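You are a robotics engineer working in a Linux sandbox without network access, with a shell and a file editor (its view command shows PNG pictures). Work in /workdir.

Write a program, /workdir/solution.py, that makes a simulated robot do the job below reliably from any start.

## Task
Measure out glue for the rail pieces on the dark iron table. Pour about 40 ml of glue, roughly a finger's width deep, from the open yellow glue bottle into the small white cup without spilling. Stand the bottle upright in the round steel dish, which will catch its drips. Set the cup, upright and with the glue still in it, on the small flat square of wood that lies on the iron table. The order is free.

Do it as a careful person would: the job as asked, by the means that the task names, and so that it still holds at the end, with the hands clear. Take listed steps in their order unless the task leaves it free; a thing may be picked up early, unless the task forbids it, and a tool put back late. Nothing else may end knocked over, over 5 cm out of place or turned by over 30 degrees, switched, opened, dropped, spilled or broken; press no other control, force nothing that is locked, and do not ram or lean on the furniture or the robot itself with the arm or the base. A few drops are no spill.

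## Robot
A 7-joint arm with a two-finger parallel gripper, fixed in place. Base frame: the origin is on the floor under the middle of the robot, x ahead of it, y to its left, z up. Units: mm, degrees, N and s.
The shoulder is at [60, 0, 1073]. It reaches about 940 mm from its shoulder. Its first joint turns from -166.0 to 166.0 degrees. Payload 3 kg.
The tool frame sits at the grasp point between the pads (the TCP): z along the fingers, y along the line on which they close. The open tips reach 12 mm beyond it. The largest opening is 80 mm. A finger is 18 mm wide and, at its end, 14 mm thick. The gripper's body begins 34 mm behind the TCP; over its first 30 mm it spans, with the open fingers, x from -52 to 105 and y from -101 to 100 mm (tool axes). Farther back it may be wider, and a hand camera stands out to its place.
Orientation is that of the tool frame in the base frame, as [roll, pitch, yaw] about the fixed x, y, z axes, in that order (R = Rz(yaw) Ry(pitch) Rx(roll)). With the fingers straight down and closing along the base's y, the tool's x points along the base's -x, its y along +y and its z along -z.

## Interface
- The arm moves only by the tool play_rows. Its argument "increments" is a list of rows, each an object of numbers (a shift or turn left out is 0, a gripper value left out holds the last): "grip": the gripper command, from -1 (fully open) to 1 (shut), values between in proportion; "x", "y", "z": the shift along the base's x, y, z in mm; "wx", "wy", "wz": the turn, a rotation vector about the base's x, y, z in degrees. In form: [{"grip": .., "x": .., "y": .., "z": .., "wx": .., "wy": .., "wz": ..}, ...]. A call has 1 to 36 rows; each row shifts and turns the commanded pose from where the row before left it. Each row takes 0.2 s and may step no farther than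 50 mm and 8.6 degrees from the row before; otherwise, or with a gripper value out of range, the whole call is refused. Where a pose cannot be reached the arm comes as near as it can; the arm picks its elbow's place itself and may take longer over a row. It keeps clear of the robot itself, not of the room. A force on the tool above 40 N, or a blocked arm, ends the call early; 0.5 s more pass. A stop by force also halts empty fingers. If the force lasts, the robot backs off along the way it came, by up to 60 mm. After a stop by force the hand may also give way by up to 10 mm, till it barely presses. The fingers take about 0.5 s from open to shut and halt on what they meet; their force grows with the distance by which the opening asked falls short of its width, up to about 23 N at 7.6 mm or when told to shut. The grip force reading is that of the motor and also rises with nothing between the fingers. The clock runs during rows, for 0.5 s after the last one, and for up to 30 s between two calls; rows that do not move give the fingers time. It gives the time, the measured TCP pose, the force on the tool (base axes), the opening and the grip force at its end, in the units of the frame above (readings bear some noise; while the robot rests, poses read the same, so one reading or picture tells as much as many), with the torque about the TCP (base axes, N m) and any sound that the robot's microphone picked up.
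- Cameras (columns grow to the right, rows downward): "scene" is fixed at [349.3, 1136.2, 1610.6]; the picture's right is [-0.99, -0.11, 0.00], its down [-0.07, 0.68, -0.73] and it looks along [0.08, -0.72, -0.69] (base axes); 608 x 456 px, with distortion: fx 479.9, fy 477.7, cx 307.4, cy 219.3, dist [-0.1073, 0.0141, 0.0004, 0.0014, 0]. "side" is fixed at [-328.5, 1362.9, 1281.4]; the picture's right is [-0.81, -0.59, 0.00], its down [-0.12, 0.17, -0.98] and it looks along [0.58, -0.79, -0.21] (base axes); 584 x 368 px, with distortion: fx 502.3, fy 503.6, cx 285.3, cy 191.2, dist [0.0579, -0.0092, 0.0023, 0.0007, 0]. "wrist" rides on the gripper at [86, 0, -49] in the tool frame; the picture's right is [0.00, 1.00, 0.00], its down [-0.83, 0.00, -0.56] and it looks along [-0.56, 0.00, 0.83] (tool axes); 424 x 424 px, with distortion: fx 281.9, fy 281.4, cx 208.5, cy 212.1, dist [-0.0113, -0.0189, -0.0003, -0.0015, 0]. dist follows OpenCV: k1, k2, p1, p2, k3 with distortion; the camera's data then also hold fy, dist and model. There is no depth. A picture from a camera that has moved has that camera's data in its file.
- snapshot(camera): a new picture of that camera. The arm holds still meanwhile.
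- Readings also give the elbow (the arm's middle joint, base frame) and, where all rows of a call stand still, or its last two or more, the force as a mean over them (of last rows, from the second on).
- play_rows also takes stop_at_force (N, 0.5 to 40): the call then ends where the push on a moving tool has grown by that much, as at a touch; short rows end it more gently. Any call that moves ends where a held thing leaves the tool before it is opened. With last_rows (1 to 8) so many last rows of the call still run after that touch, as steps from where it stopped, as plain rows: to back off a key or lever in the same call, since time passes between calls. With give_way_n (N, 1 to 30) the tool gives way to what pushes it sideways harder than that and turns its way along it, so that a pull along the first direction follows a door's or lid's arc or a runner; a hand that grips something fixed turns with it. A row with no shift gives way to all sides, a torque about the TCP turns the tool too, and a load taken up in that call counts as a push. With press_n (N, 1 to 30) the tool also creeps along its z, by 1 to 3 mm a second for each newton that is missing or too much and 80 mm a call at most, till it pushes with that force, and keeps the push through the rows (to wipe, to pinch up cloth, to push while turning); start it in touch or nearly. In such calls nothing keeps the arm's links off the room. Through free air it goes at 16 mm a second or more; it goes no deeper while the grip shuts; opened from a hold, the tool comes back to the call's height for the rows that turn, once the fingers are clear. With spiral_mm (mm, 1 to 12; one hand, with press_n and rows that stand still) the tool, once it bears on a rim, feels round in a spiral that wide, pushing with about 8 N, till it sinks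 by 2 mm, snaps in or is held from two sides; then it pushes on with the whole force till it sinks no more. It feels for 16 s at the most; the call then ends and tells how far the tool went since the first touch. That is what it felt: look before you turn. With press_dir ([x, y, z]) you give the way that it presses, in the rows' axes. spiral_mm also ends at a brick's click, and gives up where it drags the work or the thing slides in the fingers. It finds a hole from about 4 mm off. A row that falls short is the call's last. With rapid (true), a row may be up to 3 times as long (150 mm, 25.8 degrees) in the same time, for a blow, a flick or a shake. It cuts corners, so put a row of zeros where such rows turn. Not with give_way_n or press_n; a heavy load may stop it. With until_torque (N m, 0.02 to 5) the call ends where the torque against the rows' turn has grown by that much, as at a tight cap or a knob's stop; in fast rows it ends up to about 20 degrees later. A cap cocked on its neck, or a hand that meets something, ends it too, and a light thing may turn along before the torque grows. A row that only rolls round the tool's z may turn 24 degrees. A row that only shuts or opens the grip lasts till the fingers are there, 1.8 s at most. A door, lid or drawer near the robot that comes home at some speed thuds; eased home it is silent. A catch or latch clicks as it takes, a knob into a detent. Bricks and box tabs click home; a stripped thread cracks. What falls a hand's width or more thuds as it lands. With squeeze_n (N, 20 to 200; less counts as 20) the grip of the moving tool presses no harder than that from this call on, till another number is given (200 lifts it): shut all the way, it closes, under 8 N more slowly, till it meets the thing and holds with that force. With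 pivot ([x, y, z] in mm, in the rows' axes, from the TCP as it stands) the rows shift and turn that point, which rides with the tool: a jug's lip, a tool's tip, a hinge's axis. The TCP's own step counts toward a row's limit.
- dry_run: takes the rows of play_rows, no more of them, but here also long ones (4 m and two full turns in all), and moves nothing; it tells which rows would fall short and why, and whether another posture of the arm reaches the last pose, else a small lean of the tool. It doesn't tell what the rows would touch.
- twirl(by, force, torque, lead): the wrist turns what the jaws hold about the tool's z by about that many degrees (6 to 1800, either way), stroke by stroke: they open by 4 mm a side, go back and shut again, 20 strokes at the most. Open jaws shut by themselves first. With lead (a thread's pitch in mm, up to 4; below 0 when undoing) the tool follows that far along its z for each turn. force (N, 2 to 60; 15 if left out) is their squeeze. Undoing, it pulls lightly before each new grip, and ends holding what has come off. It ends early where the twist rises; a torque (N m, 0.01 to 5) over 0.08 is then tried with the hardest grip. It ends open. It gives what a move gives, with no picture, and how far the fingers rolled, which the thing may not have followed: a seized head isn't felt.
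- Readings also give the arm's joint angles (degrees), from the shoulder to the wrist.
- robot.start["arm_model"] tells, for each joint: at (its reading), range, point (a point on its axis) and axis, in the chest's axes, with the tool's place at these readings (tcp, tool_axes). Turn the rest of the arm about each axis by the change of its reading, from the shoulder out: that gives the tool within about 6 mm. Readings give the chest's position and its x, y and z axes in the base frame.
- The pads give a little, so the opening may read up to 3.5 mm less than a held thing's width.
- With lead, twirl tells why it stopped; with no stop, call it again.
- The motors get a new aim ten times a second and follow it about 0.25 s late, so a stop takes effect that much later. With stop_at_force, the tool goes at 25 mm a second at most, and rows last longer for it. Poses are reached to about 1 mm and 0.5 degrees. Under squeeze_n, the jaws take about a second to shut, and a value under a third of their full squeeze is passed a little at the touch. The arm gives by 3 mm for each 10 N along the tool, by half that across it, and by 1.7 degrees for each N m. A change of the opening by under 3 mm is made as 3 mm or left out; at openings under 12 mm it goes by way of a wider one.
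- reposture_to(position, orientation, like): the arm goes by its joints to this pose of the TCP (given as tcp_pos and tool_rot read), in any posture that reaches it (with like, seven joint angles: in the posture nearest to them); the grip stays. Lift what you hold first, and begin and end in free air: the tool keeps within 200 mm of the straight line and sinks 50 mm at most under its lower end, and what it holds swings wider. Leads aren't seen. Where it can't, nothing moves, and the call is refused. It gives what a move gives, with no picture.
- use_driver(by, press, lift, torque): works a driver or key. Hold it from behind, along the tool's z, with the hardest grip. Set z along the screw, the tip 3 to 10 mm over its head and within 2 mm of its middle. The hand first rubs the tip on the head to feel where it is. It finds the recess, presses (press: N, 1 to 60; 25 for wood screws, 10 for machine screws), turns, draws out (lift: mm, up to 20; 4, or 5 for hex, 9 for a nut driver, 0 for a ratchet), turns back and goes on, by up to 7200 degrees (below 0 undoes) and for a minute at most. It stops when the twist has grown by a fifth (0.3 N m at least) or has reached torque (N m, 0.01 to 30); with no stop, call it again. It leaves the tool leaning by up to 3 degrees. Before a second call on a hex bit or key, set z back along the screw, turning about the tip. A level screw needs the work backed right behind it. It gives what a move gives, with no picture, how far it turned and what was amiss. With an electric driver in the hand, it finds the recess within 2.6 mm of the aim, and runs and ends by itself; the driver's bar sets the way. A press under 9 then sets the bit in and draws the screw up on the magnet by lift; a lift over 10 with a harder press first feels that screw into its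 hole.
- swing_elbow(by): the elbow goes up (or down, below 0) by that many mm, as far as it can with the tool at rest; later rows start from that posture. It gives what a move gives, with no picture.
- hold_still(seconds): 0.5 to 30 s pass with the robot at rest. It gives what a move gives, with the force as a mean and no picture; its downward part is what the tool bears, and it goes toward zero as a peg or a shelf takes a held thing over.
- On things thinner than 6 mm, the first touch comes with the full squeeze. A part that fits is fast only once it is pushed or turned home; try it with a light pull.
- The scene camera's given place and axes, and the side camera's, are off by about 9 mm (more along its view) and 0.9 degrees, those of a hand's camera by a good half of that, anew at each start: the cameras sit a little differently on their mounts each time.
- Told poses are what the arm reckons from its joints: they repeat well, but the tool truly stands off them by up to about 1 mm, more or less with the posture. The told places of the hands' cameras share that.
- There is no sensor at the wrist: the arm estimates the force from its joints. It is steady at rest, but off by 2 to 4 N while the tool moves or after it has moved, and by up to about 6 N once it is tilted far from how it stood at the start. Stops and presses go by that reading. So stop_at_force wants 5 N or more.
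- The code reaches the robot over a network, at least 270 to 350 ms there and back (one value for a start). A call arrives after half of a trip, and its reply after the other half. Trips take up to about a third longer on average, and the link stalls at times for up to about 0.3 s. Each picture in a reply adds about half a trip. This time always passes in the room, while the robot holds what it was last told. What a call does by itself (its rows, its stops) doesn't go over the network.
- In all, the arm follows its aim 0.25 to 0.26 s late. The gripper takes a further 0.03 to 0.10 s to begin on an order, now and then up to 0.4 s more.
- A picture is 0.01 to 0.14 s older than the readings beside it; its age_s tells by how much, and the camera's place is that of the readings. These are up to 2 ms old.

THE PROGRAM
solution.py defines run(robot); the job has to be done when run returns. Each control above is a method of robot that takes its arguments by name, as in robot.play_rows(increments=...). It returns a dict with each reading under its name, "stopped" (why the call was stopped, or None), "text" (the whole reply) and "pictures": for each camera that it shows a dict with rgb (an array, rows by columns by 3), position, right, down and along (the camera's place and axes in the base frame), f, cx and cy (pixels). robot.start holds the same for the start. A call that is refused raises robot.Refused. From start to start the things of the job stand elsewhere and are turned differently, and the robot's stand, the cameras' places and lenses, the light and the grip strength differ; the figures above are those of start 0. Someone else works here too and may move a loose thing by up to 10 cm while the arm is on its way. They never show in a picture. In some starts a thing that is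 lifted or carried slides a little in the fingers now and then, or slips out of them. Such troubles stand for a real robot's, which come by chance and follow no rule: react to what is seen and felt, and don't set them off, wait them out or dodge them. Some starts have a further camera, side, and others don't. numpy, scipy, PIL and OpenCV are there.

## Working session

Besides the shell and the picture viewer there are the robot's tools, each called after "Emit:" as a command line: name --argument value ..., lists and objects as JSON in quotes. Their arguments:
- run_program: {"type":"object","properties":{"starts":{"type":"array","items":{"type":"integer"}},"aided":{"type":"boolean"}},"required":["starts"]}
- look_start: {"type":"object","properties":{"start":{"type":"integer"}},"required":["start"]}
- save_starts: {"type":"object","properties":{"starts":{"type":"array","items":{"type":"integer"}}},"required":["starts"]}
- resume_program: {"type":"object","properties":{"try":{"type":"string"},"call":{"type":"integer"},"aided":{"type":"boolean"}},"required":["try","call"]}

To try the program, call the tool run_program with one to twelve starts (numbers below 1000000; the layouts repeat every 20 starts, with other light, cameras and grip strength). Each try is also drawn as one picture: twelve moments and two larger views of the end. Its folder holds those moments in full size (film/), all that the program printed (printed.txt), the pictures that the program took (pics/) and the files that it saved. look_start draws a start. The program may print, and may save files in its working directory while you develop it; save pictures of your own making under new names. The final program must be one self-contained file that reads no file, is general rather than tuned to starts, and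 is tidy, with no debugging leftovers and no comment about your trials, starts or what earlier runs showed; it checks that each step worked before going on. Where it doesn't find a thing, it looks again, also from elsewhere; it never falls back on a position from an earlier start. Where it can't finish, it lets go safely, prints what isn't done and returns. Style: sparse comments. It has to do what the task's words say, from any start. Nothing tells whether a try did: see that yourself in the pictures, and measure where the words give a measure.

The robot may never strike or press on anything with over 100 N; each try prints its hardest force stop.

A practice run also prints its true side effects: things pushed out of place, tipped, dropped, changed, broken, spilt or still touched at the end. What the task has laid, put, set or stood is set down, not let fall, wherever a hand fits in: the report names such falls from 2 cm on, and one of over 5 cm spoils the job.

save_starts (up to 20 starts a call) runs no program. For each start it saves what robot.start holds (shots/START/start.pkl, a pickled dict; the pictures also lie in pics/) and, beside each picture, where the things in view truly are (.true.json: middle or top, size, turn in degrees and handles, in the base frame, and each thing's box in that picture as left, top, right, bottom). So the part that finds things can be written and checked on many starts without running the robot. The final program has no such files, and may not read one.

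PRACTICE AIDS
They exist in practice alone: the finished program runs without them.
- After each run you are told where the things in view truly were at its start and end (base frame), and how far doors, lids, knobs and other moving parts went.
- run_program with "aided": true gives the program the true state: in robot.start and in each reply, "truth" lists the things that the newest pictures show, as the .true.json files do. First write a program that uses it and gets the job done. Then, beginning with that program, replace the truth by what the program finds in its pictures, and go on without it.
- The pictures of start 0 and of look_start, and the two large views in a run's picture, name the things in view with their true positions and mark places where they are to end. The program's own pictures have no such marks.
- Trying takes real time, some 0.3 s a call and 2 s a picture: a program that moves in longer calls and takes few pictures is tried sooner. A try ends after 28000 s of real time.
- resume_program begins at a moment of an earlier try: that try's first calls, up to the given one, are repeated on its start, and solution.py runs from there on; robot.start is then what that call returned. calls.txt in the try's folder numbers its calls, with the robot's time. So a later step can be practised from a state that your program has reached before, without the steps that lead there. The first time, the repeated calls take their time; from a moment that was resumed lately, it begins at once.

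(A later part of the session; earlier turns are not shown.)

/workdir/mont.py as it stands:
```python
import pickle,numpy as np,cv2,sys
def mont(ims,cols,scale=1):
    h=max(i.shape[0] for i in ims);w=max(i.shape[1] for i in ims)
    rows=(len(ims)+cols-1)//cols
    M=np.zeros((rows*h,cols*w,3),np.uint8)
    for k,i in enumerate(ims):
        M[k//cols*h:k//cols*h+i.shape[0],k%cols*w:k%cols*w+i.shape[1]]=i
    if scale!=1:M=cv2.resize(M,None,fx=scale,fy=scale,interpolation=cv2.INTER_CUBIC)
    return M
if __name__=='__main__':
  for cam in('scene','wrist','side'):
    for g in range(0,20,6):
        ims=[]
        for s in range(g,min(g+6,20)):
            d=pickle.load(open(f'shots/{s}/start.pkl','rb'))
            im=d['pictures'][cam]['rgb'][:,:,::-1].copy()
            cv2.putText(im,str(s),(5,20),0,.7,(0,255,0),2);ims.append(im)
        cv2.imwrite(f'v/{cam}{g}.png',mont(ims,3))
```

View /workdir/v/scene0.png

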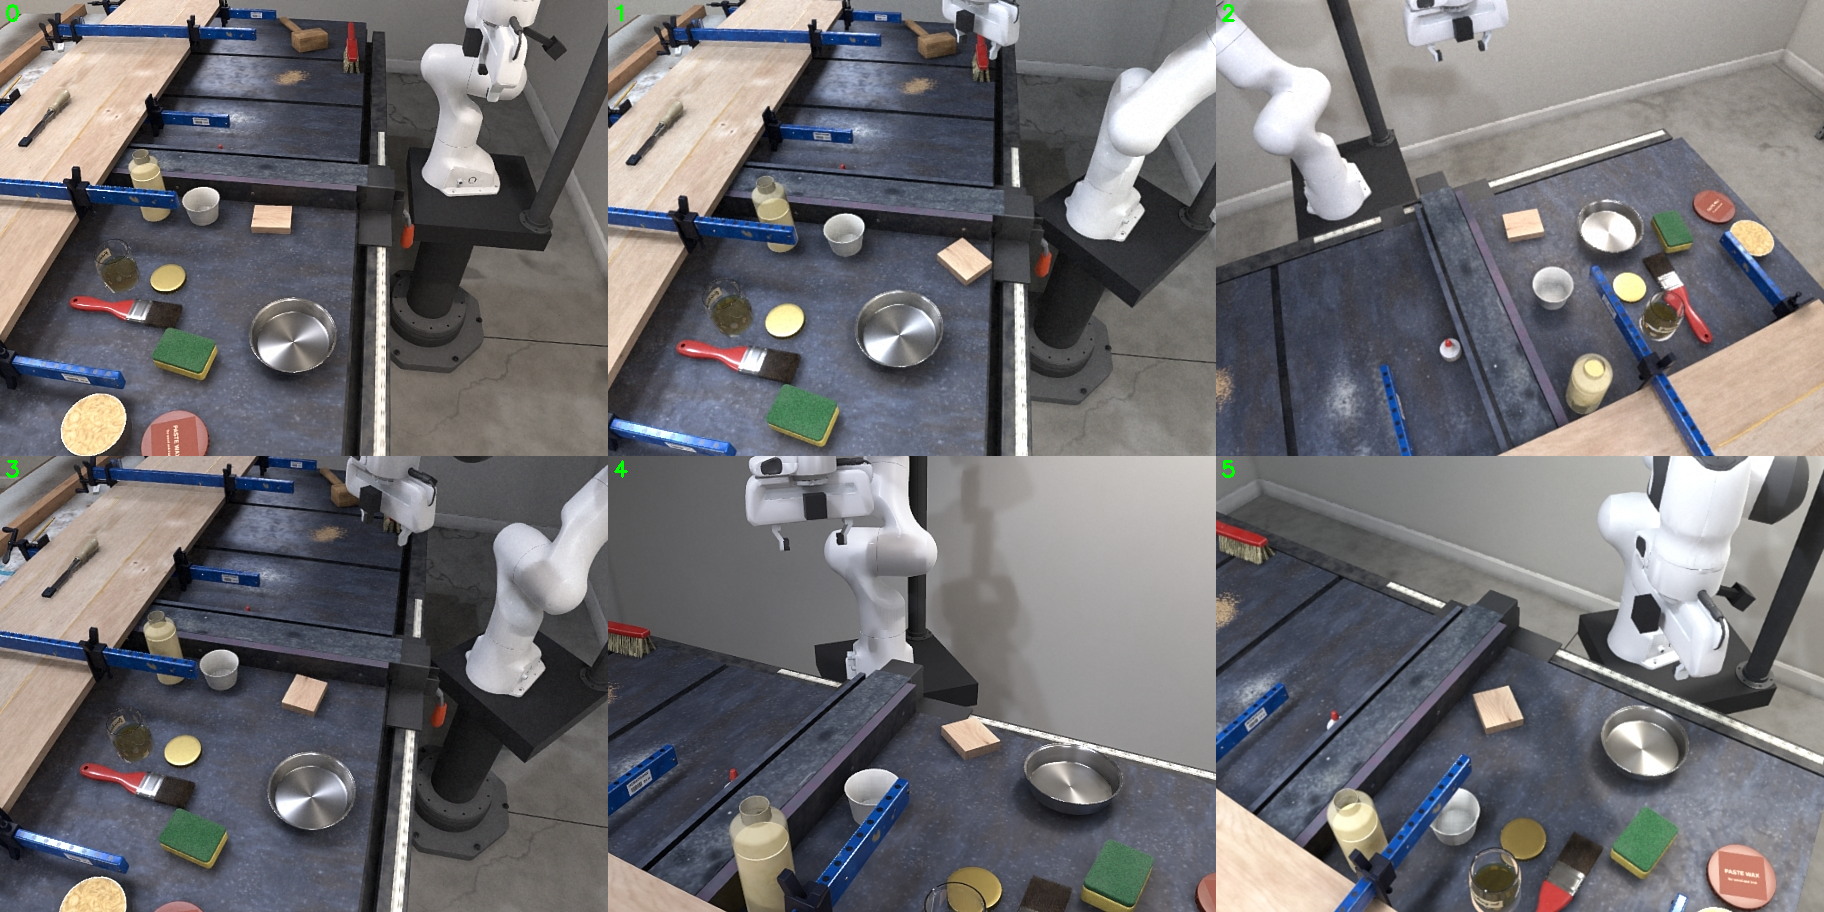

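View /workdir/v/scene6.png

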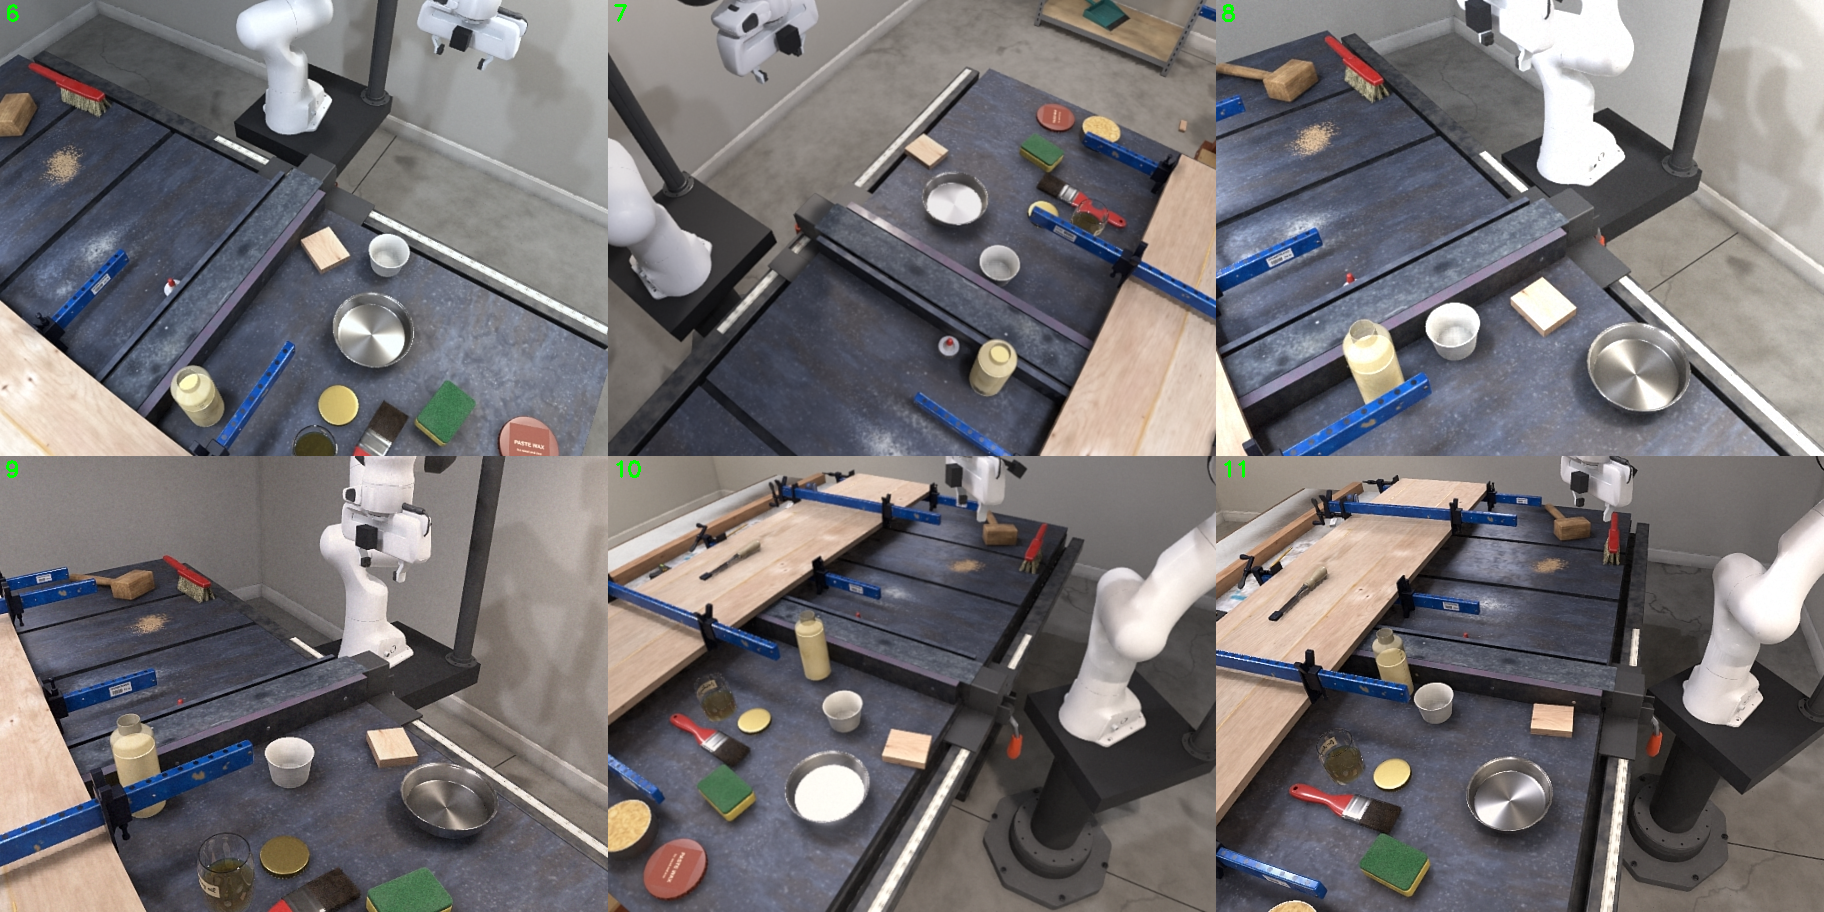

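View /workdir/v/scene12.png

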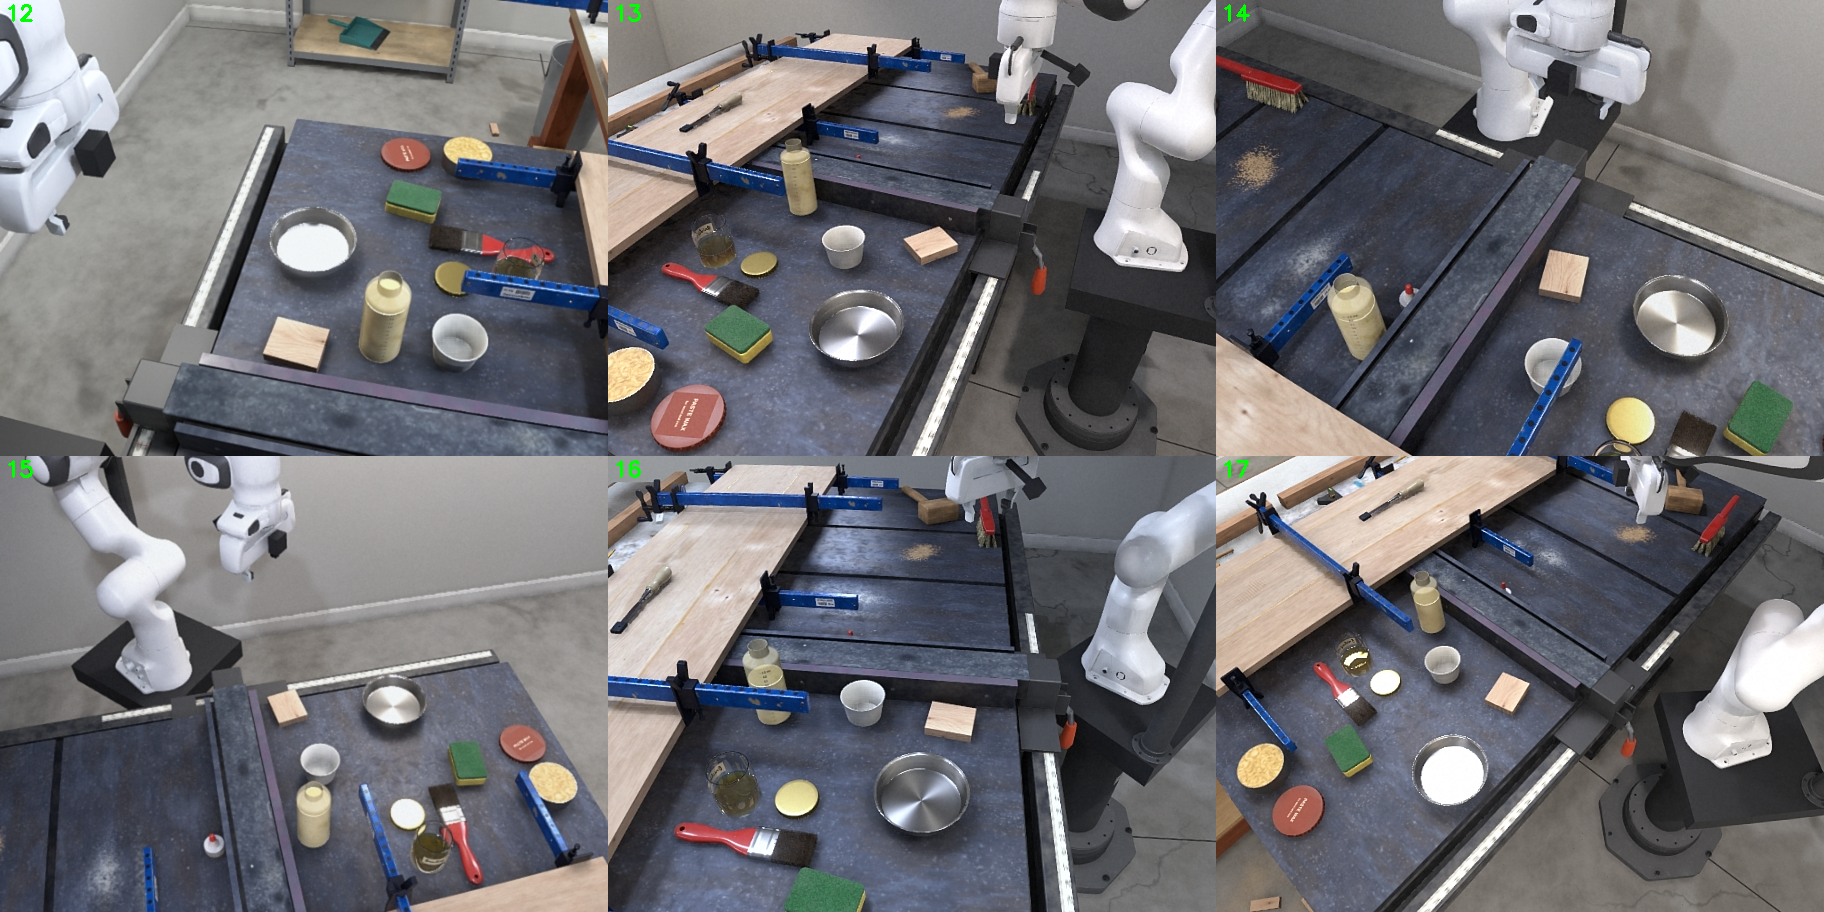

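View /workdir/v/side0.png

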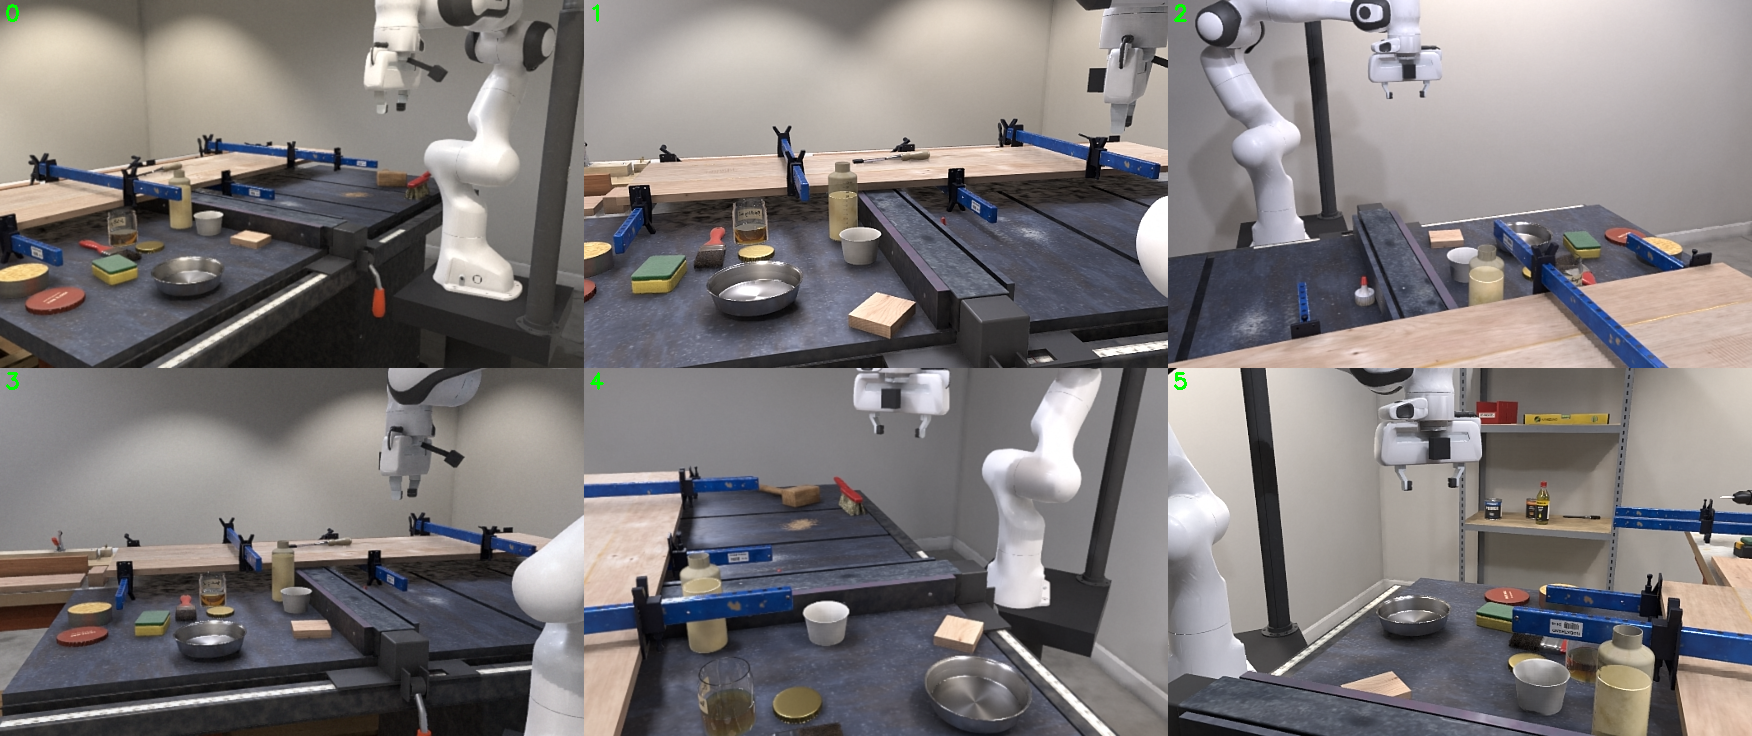

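View /workdir/v/wrist0.png

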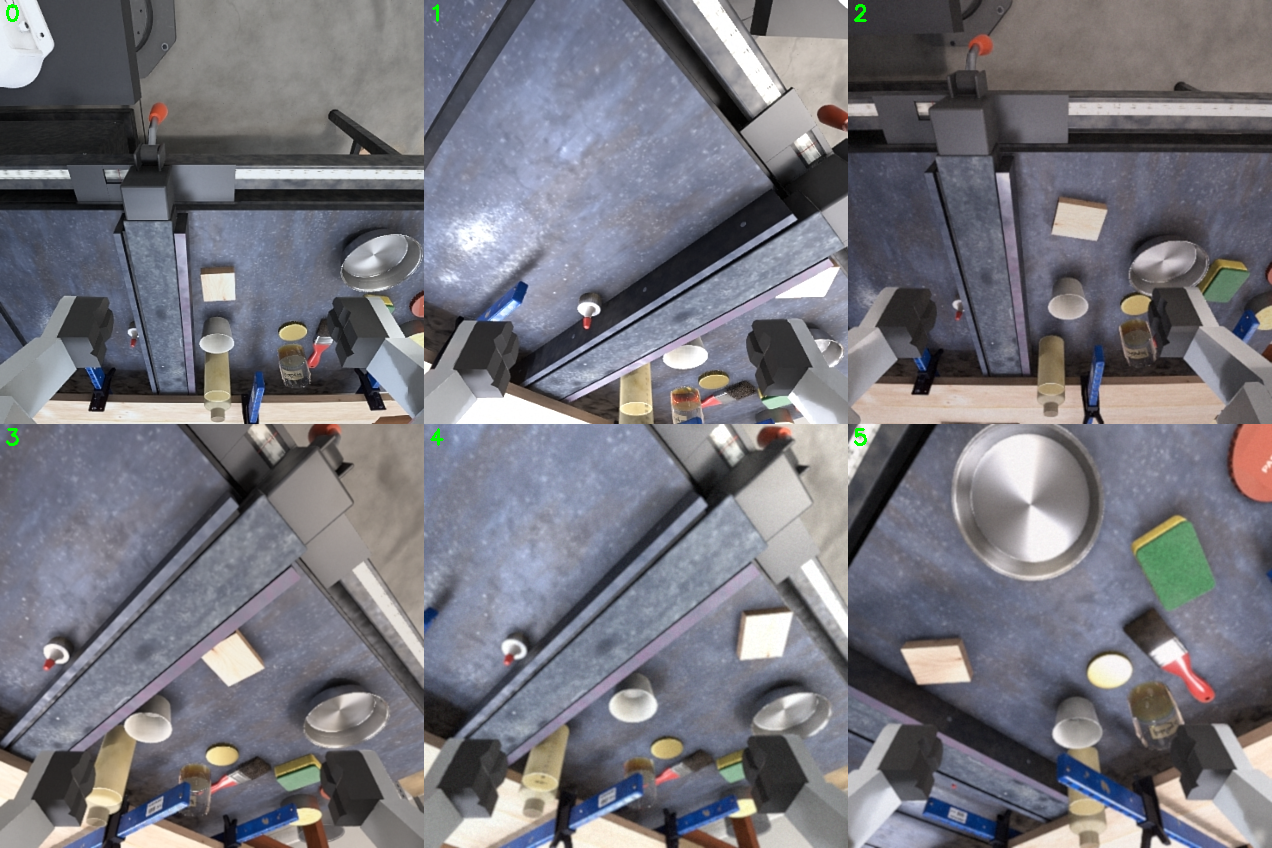

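```bash
cd /workdir; cat > lib.py <<'E'
import pickle,json,glob,numpy as np,cv2
from mont import mont
def load(s): return pickle.load(open(f'/workdir/shots/{s}/start.pkl','rb'))
def truth(s,cam='*'):
    T={}
    for f in glob.glob(f'/workdir/shots/{s}/pics/*{cam}.true.json'):
        for t in json.load(open(f))['things']: T[t['name']]=t
    return T
def crop(im,c,r,out=300):
    p=cv2.copyMakeBorder(im,r,r,r,r,cv2.BORDER_CONSTANT)
    x,y=int(c[0]),int(c[1])
    return cv2.resize(p[y:y+2*r,x:x+2*r],(out,out),interpolation=cv2.INTER_CUBIC)
E
python3 -c "
from lib import *
ims=[]
for s in range(20):
    d=load(s);best=None
    for cam in('side','scene'):
        t=truth(s,cam).get('glue bottle')
        if t:
            b=t['box'];h=b[3]-b[1]
            if best is None or h>best[0]: best=(h,cam,b)
    h,cam,b=best
    im=crop(d['pictures'][cam]['rgb'][:,:,::-1],((b[0]+b[2])/2,(b[1]+b[3])/2),int(h*.6),320)[:,60:260].copy()
    cv2.putText(im,str(s),(5,20),0,.7,(0,255,0),2);ims.append(im)
cv2.imwrite('v/a.png',mont(ims,10))
ims=[crop(load(s)['pictures'][c]['rgb'][:,:,::-1],p,r,420) for s,c,p,r in[(3,'side',(420,75),70),(5,'side',(260,70),70),(4,'scene',(205,45),80),(13,'scene',(430,70),70)]]
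cv2.imwrite('v/b.png',mont(ims,4))
"
```

```text
(no output)
```

View /workdir/v/a.png

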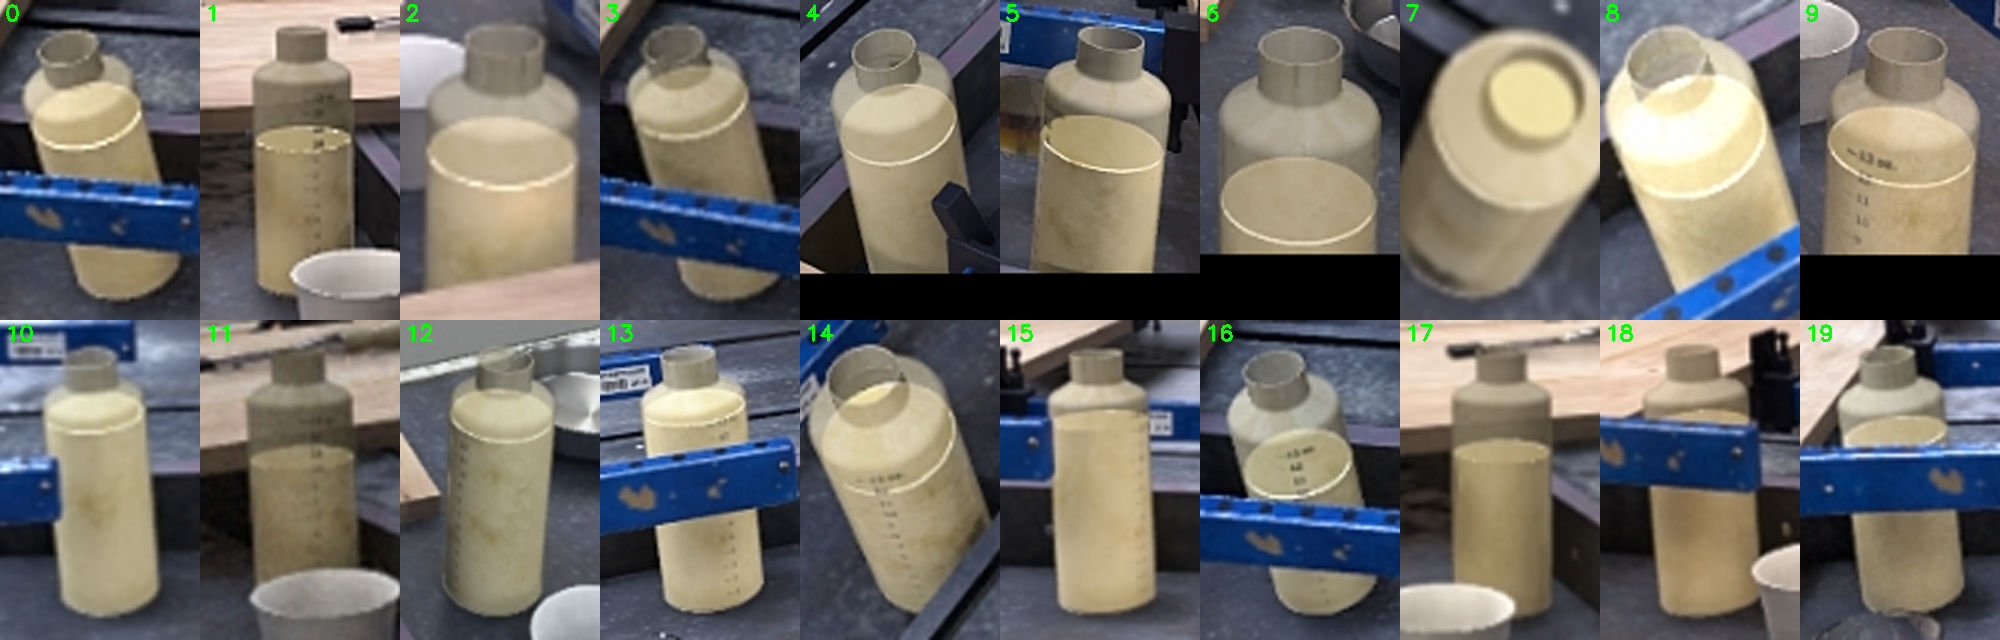

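View /workdir/v/b.png

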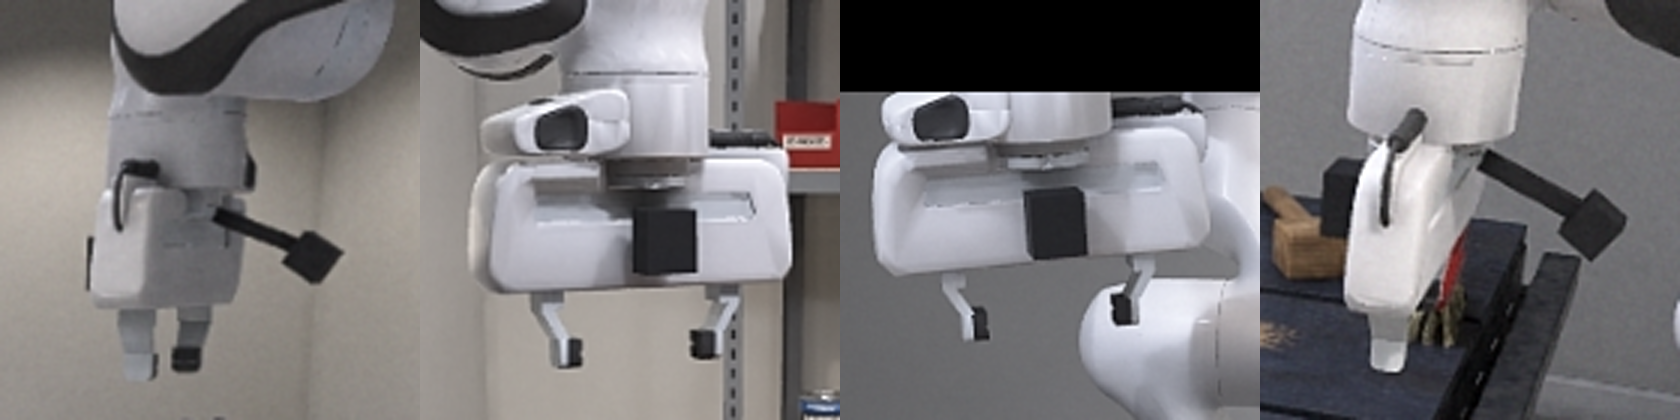

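```bash
cd /workdir; cat > solution.py <<'E'
import numpy as np, pickle
from scipy.spatial.transform import Rotation as Rot
def pose(r): return np.array(r['tcp_pos']),Rot.from_euler('xyz',r['tool_rot'],degrees=True).as_matrix()
def tool(az,pitch):
    a,p=np.radians([az,pitch])
    z=np.array([np.cos(a)*np.cos(p),np.sin(a)*np.cos(p),-np.sin(p)])
    x=np.array([np.cos(a)*np.sin(p),np.sin(a)*np.sin(p),np.cos(p)])
    return np.c_[x,np.cross(z,x),z]
def rows(p0,R0,p,R):
    w=Rot.from_matrix(R@R0.T).as_rotvec(degrees=True);d=p-p0
    n=int(max(np.linalg.norm(d)/45,np.linalg.norm(w)/8))+1
    return [dict(zip(('x','y','z','wx','wy','wz'),map(float,np.r_[d,w]/n)))]*n
def run(robot):
    r=robot.start
    print(r['truth'])
    log=[]
    p,R=pose(r)
    R1=tool(35,60);p1=np.array([400,300,1250.])
    r=robot.reposture_to(position=list(p1),orientation=list(Rot.from_matrix(R1).as_euler('xyz',degrees=True)),like=[35,-10,0,110,0,50,-180])
    print(r['text'])
    print(robot.dry_run(increments=[{'x':100},{'x':600}]))
    for az,pi,pp in [(35,60,(450,300,1250)),(50,60,(450,500,1250)),(55,60,(500,650,1250)),(45,55,(650,600,1250)),(30,55,(720,450,1250)),(20,55,(750,300,1250)),(5,55,(750,100,1250)),(-10,55,(700,-100,1250)),(0,60,(500,0,1250)),
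        (0,20,(450,100,1150)),(20,20,(480,300,1150)),(30,20,(480,480,1150)),(10,15,(500,480,1080)),(30,55,(450,350,1080)),(40,55,(480,560,1080)),(30,55,(650,430,1120)),(20,60,(450,300,1250))]:
        p,R=pose(r)
        r=robot.play_rows(increments=rows(p,R,np.array(pp,float),tool(az,pi)))
        print(pp,az,pi,r['tcp_pos'],r['tool_rot'],r['joint angles'],r['time_s'],r['stopped'],list(r.get('pictures',{})))
        s=robot.snapshot(camera='wrist')
        log.append(s)
    print(r['text']);print(s['text']);print(s.keys())
    pickle.dump(log,open('survey.pkl','wb'))
E
```

```text
(no output)
```

Emit:
run_program --starts '[14]' --aided true

```text
start 14: the program ran to its end; ended at 49 s after 36 calls; force stops 0; side effects: none; picture: runs/002_start14/film.png
truly, at the start (base frame, mm): glue bottle middle [764.0, 154.0, 944.0], turned 124.0 degrees; glue cup middle [677.0, 434.0, 886.0], turned 21.0 degrees; steel parts dish middle [500.0, 570.0, 881.0], turned 90.0 degrees; rail offcut middle [501.0, 369.0, 870.0], turned 15.0 degrees; red nozzle cover middle [670.0, 173.0, 907.0], turned 90.0 degrees; fence middle [699.0, 256.0, 891.0], slid to 0.0 (shut -920.0, open 570.0); nozzle cap middle [670.0, 173.0, 886.0], turned 90.0 degrees; fence lock lever middle [197.0, 256.0, 777.0], turned to -0.0 degrees (shut 0.0, open 75.0)
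truly, at the end (base frame, mm): glue bottle middle [764.0, 154.0, 944.0], turned 124.0 degrees; glue cup middle [677.0, 434.0, 886.0], turned 21.0 degrees; steel parts dish middle [500.0, 570.0, 881.0], turned 90.0 degrees; rail offcut middle [501.0, 369.0, 870.0], turned 15.0 degrees; red nozzle cover middle [670.0, 173.0, 907.0], turned 90.0 degrees; fence middle [699.0, 256.0, 891.0], slid to 0.0 (shut -920.0, open 570.0)
truly, parts that move: fence slides from -920 (shut) to 570 (open) mm: 0 at the start, 0 to 0 on the way, 0 at the end; fence lock lever turns from 0 (shut) to 75 (open) degrees: -0 at the start, -0 to -0 on the way, -0 at the end; upper right bar clamp tail stop slides from -337 (shut) to 180 (open) mm: 0 at the start, 0 to 0 on the way, 0 at the end; upper right bar clamp pull pin slides from 0 (shut) to 7 (open) mm: -0 at the start, -0 to -0 on the way, -0 at the end; right bar clamp pull pin slides from 0 (shut) to 7 (open) mm: -0 at the start, -0 to -0 on the way, -0 at the end; middle bar clamp pull pin slides from 0 (shut) to 7 (open) mm: -0 at the start, -0 to -0 on the way, -0 at the end; middle bar clamp tail stop slides from -337 (shut) to 180 (open) mm: 0 at the start, 0 to 0 on the way, 0 at the end; upper left bar clamp tail stop slides from -337 (shut) to 180 (open) mm: 0 at the start, 0 to 0 on the way, 0 at the end
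0.1, 499.2, 1250.5] [179.8, -29.9, 50.0] [66.9, -3.9, -14.2, 107.0, -3.3, 46.9, -175.9] 10.3 None []
(500, 650, 1250) 55 60 [499.8, 649.3, 1248.7] [180.0, -30.1, 54.8] [63.2, 27.3, -10.4, 65.3, 5.3, 57.7, -181.3] 12.5 None []
(650, 600, 1250) 45 55 [650.1, 601.7, 1250.6] [-179.7, -35.1, 45.0] [49.7, 45.0, -9.9, 37.9, 8.3, 62.3, -181.7] 15.3 None []
(720, 450, 1250) 30 55 [719.5, 450.0, 1251.2] [-179.8, -35.1, 30.3] [47.9, 28.4, -18.9, 66.8, 9.0, 51.1, -179.8] 17.4 None []
(750, 300, 1250) 20 55 [749.8, 299.5, 1249.5] [179.8, -34.9, 19.8] [45.2, 18.1, -25.5, 83.0, 7.7, 45.8, -180.2] 19.6 None []
(750, 100, 1250) 5 55 [749.7, 100.2, 1249.5] [179.8, -34.9, 5.2] [37.4, 6.7, -30.3, 97.7, 2.1, 41.7, -178.1] 21.9 None []
(700, -100, 1250) -10 55 [700.0, -99.2, 1250.9] [-179.7, -35.0, -10.1] [28.4, -4.0, -36.2, 108.7, -4.8, 39.5, -175.7] 24.1 None []
(500, 0, 1250) 0 60 [500.4, 0.0, 1248.9] [179.6, -30.4, 0.0] [29.3, -42.2, -22.3, 138.1, -24.5, 53.1, -161.6] 26.4 None []
(450, 100, 1150) 0 20 [449.9, 99.3, 1150.6] [-179.4, -69.6, -0.4] [24.6, -48.7, -15.3, 163.6, -114.2, 18.7, -70.6] 29.5 None []
(480, 300, 1150) 20 20 [479.9, 298.8, 1149.9] [-179.8, -70.2, 19.6] [43.9, -23.0, -10.2, 143.3, -125.4, 18.8, -51.7] 32.5 None []
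(480, 480, 1150) 30 20 [479.7, 480.8, 1149.8] [179.0, -70.0, 31.1] [49.7, -1.4, -2.1, 121.6, -118.5, 18.8, -54.3] 35.0 None []
(500, 480, 1080) 10 15 [500.7, 479.4, 1080.2] [179.6, -75.1, 10.2] [53.1, 7.4, 1.8, 122.9, -109.8, 46.7, -48.2] 37.0 None []
(450, 350, 1080) 30 55 [450.4, 350.2, 1080.3] [-179.7, -34.8, 29.9] [61.8, -16.0, -21.9, 145.4, -36.9, 18.0, -139.0] 40.2 None []
(480, 560, 1080) 40 55 [480.7, 559.5, 1080.4] [-179.9, -35.2, 39.9] [66.9, 13.6, -14.5, 112.7, -13.2, 20.4, -155.0] 43.2 None []
(650, 430, 1120) 30 55 [648.8, 431.9, 1118.5] [179.6, -34.7, 30.4] [52.5, 16.4, -17.2, 103.5, 0.8, 26.3, -173.5] 46.2 None []
(450, 300, 1250) 20 60 [450.4, 298.9, 1250.1] [-179.9, -30.3, 19.9] [55.5, -29.0, -12.5, 130.1, -22.3, 51.7, -147.1] 48.9 None []
time_s: 48.9
tcp_pos: [450.4, 298.9, 1250.1]
tool_rot: [-179.9, -30.3, 19.9]
contact_force: [0.7, 2.1, 0.8]
torque: [-0.24, 0.09, -0.14]
width: 80.0
grasp_force: 0.0
joint angles: [55.5, -29.0, -12.5, 130.1, -22.3, 51.7, -147.1]
elbow: [28.0, -78.0, 1387.9]
joints allow a turn about the tool's z of: [290.0, -80.0]
chest position: [0.3, -0.1, 1072.9]
chest axes: [[1.0, 0.0, -0.0004], [0.0, 1.0, 0.0002], [0.0004, -0.0002, 1.0]]
taken
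dict_keys(['stopped', 'text', 'taken', 'truth', 'pictures'])
```

```bash
cd /workdir; ls runs/002_start14 runs/002_start14/pics | head -30; head -c 4500 runs/002_start14/printed.txt; head -5 runs/002_start14/calls.txt; python3 -c "
from lib import *
L=pickle.load(open('runs/002_start14/survey.pkl','rb'))
ims=[]
for i,s in enumerate(L[:15]):
    im=s['pictures']['wrist']['rgb'][:,:,::-1].copy();cv2.putText(im,str(i),(5,20),0,.7,(0,255,0),2);ims.append(im)
cv2.imwrite('v/a.png',mont(ims,5,.9))
"
```

```text
runs/002_start14:
calls.txt
film
film.png
pics
printed.txt
solution.py
survey.pkl

runs/002_start14/pics:
000_scene.json
000_scene.png
000_side.json
000_side.png
000_wrist.json
000_wrist.png
005_wrist.json
005_wrist.png
007_wrist.json
007_wrist.png
010_wrist.json
010_wrist.png
012_wrist.json
012_wrist.png
014_wrist.json
014_wrist.png
017_wrist.json
017_wrist.png
019_wrist.json
019_wrist.png
[{'name': 'glue bottle', 'centre': [764.0, 154.0, 944.0], 'size': [64.0, 64.0, 168.0], 'yaw': 124.0, 'tilt': 0, 'foot_top_z': [860.0, 1028.0]}, {'name': 'glue cup', 'centre': [677.0, 434.0, 886.0], 'size': [82.0, 80.0, 53.0], 'yaw': 21.0, 'tilt': 0, 'foot_top_z': [860.0, 913.0]}, {'name': 'steel parts dish', 'centre': [500.0, 570.0, 881.0], 'size': [150.0, 146.0, 42.0], 'yaw': 90.0, 'tilt': 0, 'foot_top_z': [860.0, 902.0]}, {'name': 'rail offcut', 'centre': [501.0, 369.0, 870.0], 'size': [85.0, 70.0, 20.0], 'yaw': 15.0, 'tilt': 0, 'foot_top_z': [860.0, 879.0]}, {'name': 'red nozzle cover', 'centre': [670.0, 173.0, 907.0], 'size': [14.0, 14.0, 16.0], 'yaw': 90.0, 'tilt': 0, 'foot_top_z': [900.0, 915.0]}, {'name': 'fence', 'centre': [699.0, 256.0, 891.0], 'handles': [[370.0, 255.0, 902.0]], 'moves': 'slides', 'axis': [0.0, 1.0, 0.0], 'now': 0.0, 'shut_open': [-920.0, 570.0]}, {'name':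 'nozzle cap', 'centre': [670.0, 173.0, 886.0], 'size': [39.0, 39.0, 52.0], 'yaw': 90.0, 'tilt': 0, 'foot_top_z': [860.0, 912.0]}, {'name': 'fence lock lever', 'centre': [197.0, 256.0, 777.0], 'handles': [[182.0, 256.0, 728.0]], 'moves': 'turns', 'axis': [0.0, 1.0, 0.0], 'pivot': [222.0, 256.0, 838.0], 'now': -0.0, 'shut_open': [0.0, 75.0]}]
time_s: 5.7
tcp_pos: [400.4, 299.9, 1250.0]
tool_rot: [180.0, -30.2, 35.0]
contact_force: [-1.1, 1.0, 0.0]
torque: [0.04, -0.08, -0.02]
width: 80.0
grasp_force: 0.1
joint angles: [57.1, -36.7, -11.6, 136.4, -16.1, 50.7, -162.0]
elbow: [7.4, -113.0, 1375.0]
chest position: [-0.1, 0.1, 1072.9]
chest axes: [[1.0, 0.0, 0.0], [0.0, 1.0, 0.0001], [0.0, -0.0001, 1.0]]
{'stopped': None, 'text': 'would fall short: row 2 (row 2: the arm is stretched; short by 272.0 mm and 0.0 degrees; no clear posture reaches the last pose from here)', 'would fall short': 'row 2 (row 2: the arm is stretched; short by 272.0 mm and 0.0 degrees; no clear posture reaches the last pose from here)', 'truth': [{'name': 'glue bottle', 'centre': [764.0, 154.0, 944.0], 'size': [64.0, 64.0, 168.0], 'yaw': 124.0, 'tilt': 0, 'foot_top_z': [860.0, 1028.0]}, {'name': 'glue cup', 'centre': [677.0, 434.0, 886.0], 'size': [82.0, 80.0, 53.0], 'yaw': 21.0, 'tilt': 0, 'foot_top_z': [860.0, 913.0]}, {'name': 'steel parts dish', 'centre': [500.0, 570.0, 881.0], 'size': [150.0, 146.0, 42.0], 'yaw': 90.0, 'tilt': 0, 'foot_top_z': [860.0, 902.0]}, {'name': 'rail offcut', 'centre': [501.0, 369.0, 870.0], 'size': [85.0, 70.0, 20.0], 'yaw': 15.0, 'tilt': 0, 'foot_top_z': [860.0, 879.0]}], 'pictures': {}}
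(450, 300, 1250) 35 60 [450.2, 300.3, 1250.2] [-179.9, -29.7, 35.0] [57.7, -30.0, -16.3, 130.9, -14.8, 49.1, -166.9] 7.2 None []
(450, 500, 1250) 50 60 [450.1, 499.2, 1250.5] [179.8, -29.9, 50.0] [66.9, -3.9, -14.2, 107.0, -3.3, 46.9, -175.9] 10.3 None []
(500, 650, 1250) 55 60 [499.8, 649.3, 1248.7] [180.0, -30.1, 54.8] [63.2, 27.3, -10.4, 65.3, 5.3, 57.7, -181.3] 12.5 None []
(650, 600, 1250) 45 55 [650.1, 601.7, 1250.6] [-179.7, -35.1, 45.0] [49.7, 45.0, -9.9, 37.9, 8.3, 62.3, -181.7] 15.3 None []
(720, 450, 1250) 30 55 [719.5, 450.0, 1251.2] [-179.8, -35.1, 30.3] [47.9, 28.4, -18.9, 66.8, 9.0, 51.1, -179.8] 17.4 None []
(750, 300, 1250) 20 55 [749.8, 299.5, 1249.5] [179.8, -34.9, 19.8] [45.2, 18.1, -25.5, 83.0, 7.7, 45.8, -180.2] 19.6 None []
(750, 100, 1250) 5 55 [749.7, 100.2, 1249.5] [179.8, -34.9, 5.2] [37.4, 6.7, -30.3, 97.7, 2.1, 41.7, -178.1] 21.9 None []
(700, -100, 1250) -10 55 [700.0, -99.2, 1250.9] [-179.7, -35.0, -10.1] [28.4, -4.0, -36.2, 108.7, -4.8, 39.5, -175.7] 24.1 None []
(500, 0, 1250) 0 60 [500.4, 0.0, 1248.9] [179.6, -30.4, 0.0] [29.3, -42.2, -22.3, 138.1, -24.5, 53.1, -161.6] 26.4 None []
(450, 100, 1150) 0 20 [449.9, 99.3, 1150.6] [-179.4, -69.6, -0.4] [24.6, -48.7, -15.3, 163.6, -114.2, 18.7, -70.6] 29.5 None []
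(480, 300, 1150) 20 20 [479.9, 298.8, 1149.9] [-179.8, -70.2, 19.6] [43.9, -23.0, -10.2, 143.3, -125.4, 18.8, -51.7] 32.5 None []
(480, 480, 1150) 30 20 [479.7, 480.8, 1149.8] [179.0, -70.0, 31.1] [49.7, -1.4, -2.1, 121.6, -118.5, 18.8, -54.3] 35.0 None []
(500, 480, 1080) 10 15 [500.7, 479.4, 1080.2] [179.6, -75.1, 10.2] [53.1, 7.4, 1.8, 122.9, -109.8, 46.7, -48.2] 37.0 None []
(450, 350, 1080) 30 55 [450.4, 350.2, 1080.3] [-179.7, -34.8, 29.9] [61.8, -16.0, -21.9, 145.4, -36.9, 18.0, -139.0] 40.2 None []
(480, 560, 1080) 40 55 [480.7, 559.5, 1080.4] [-179.9, -35.2, 39.9] [66.9, 13.6, -14.5, 112.7, -13.2, 20.4, -155.0] 43.2 None []
(650, 430, 1120) 30 55 [648.8, 431.9, 1118.5] [179.6, -34.7, 30.4] [52.5, 16.4, -17.2, 101 5.7 s reposture_to
2 6.0 s dry_run
3 7.2 s play_rows
4 7.5 s snapshot
5 10.3 s play_rows
```

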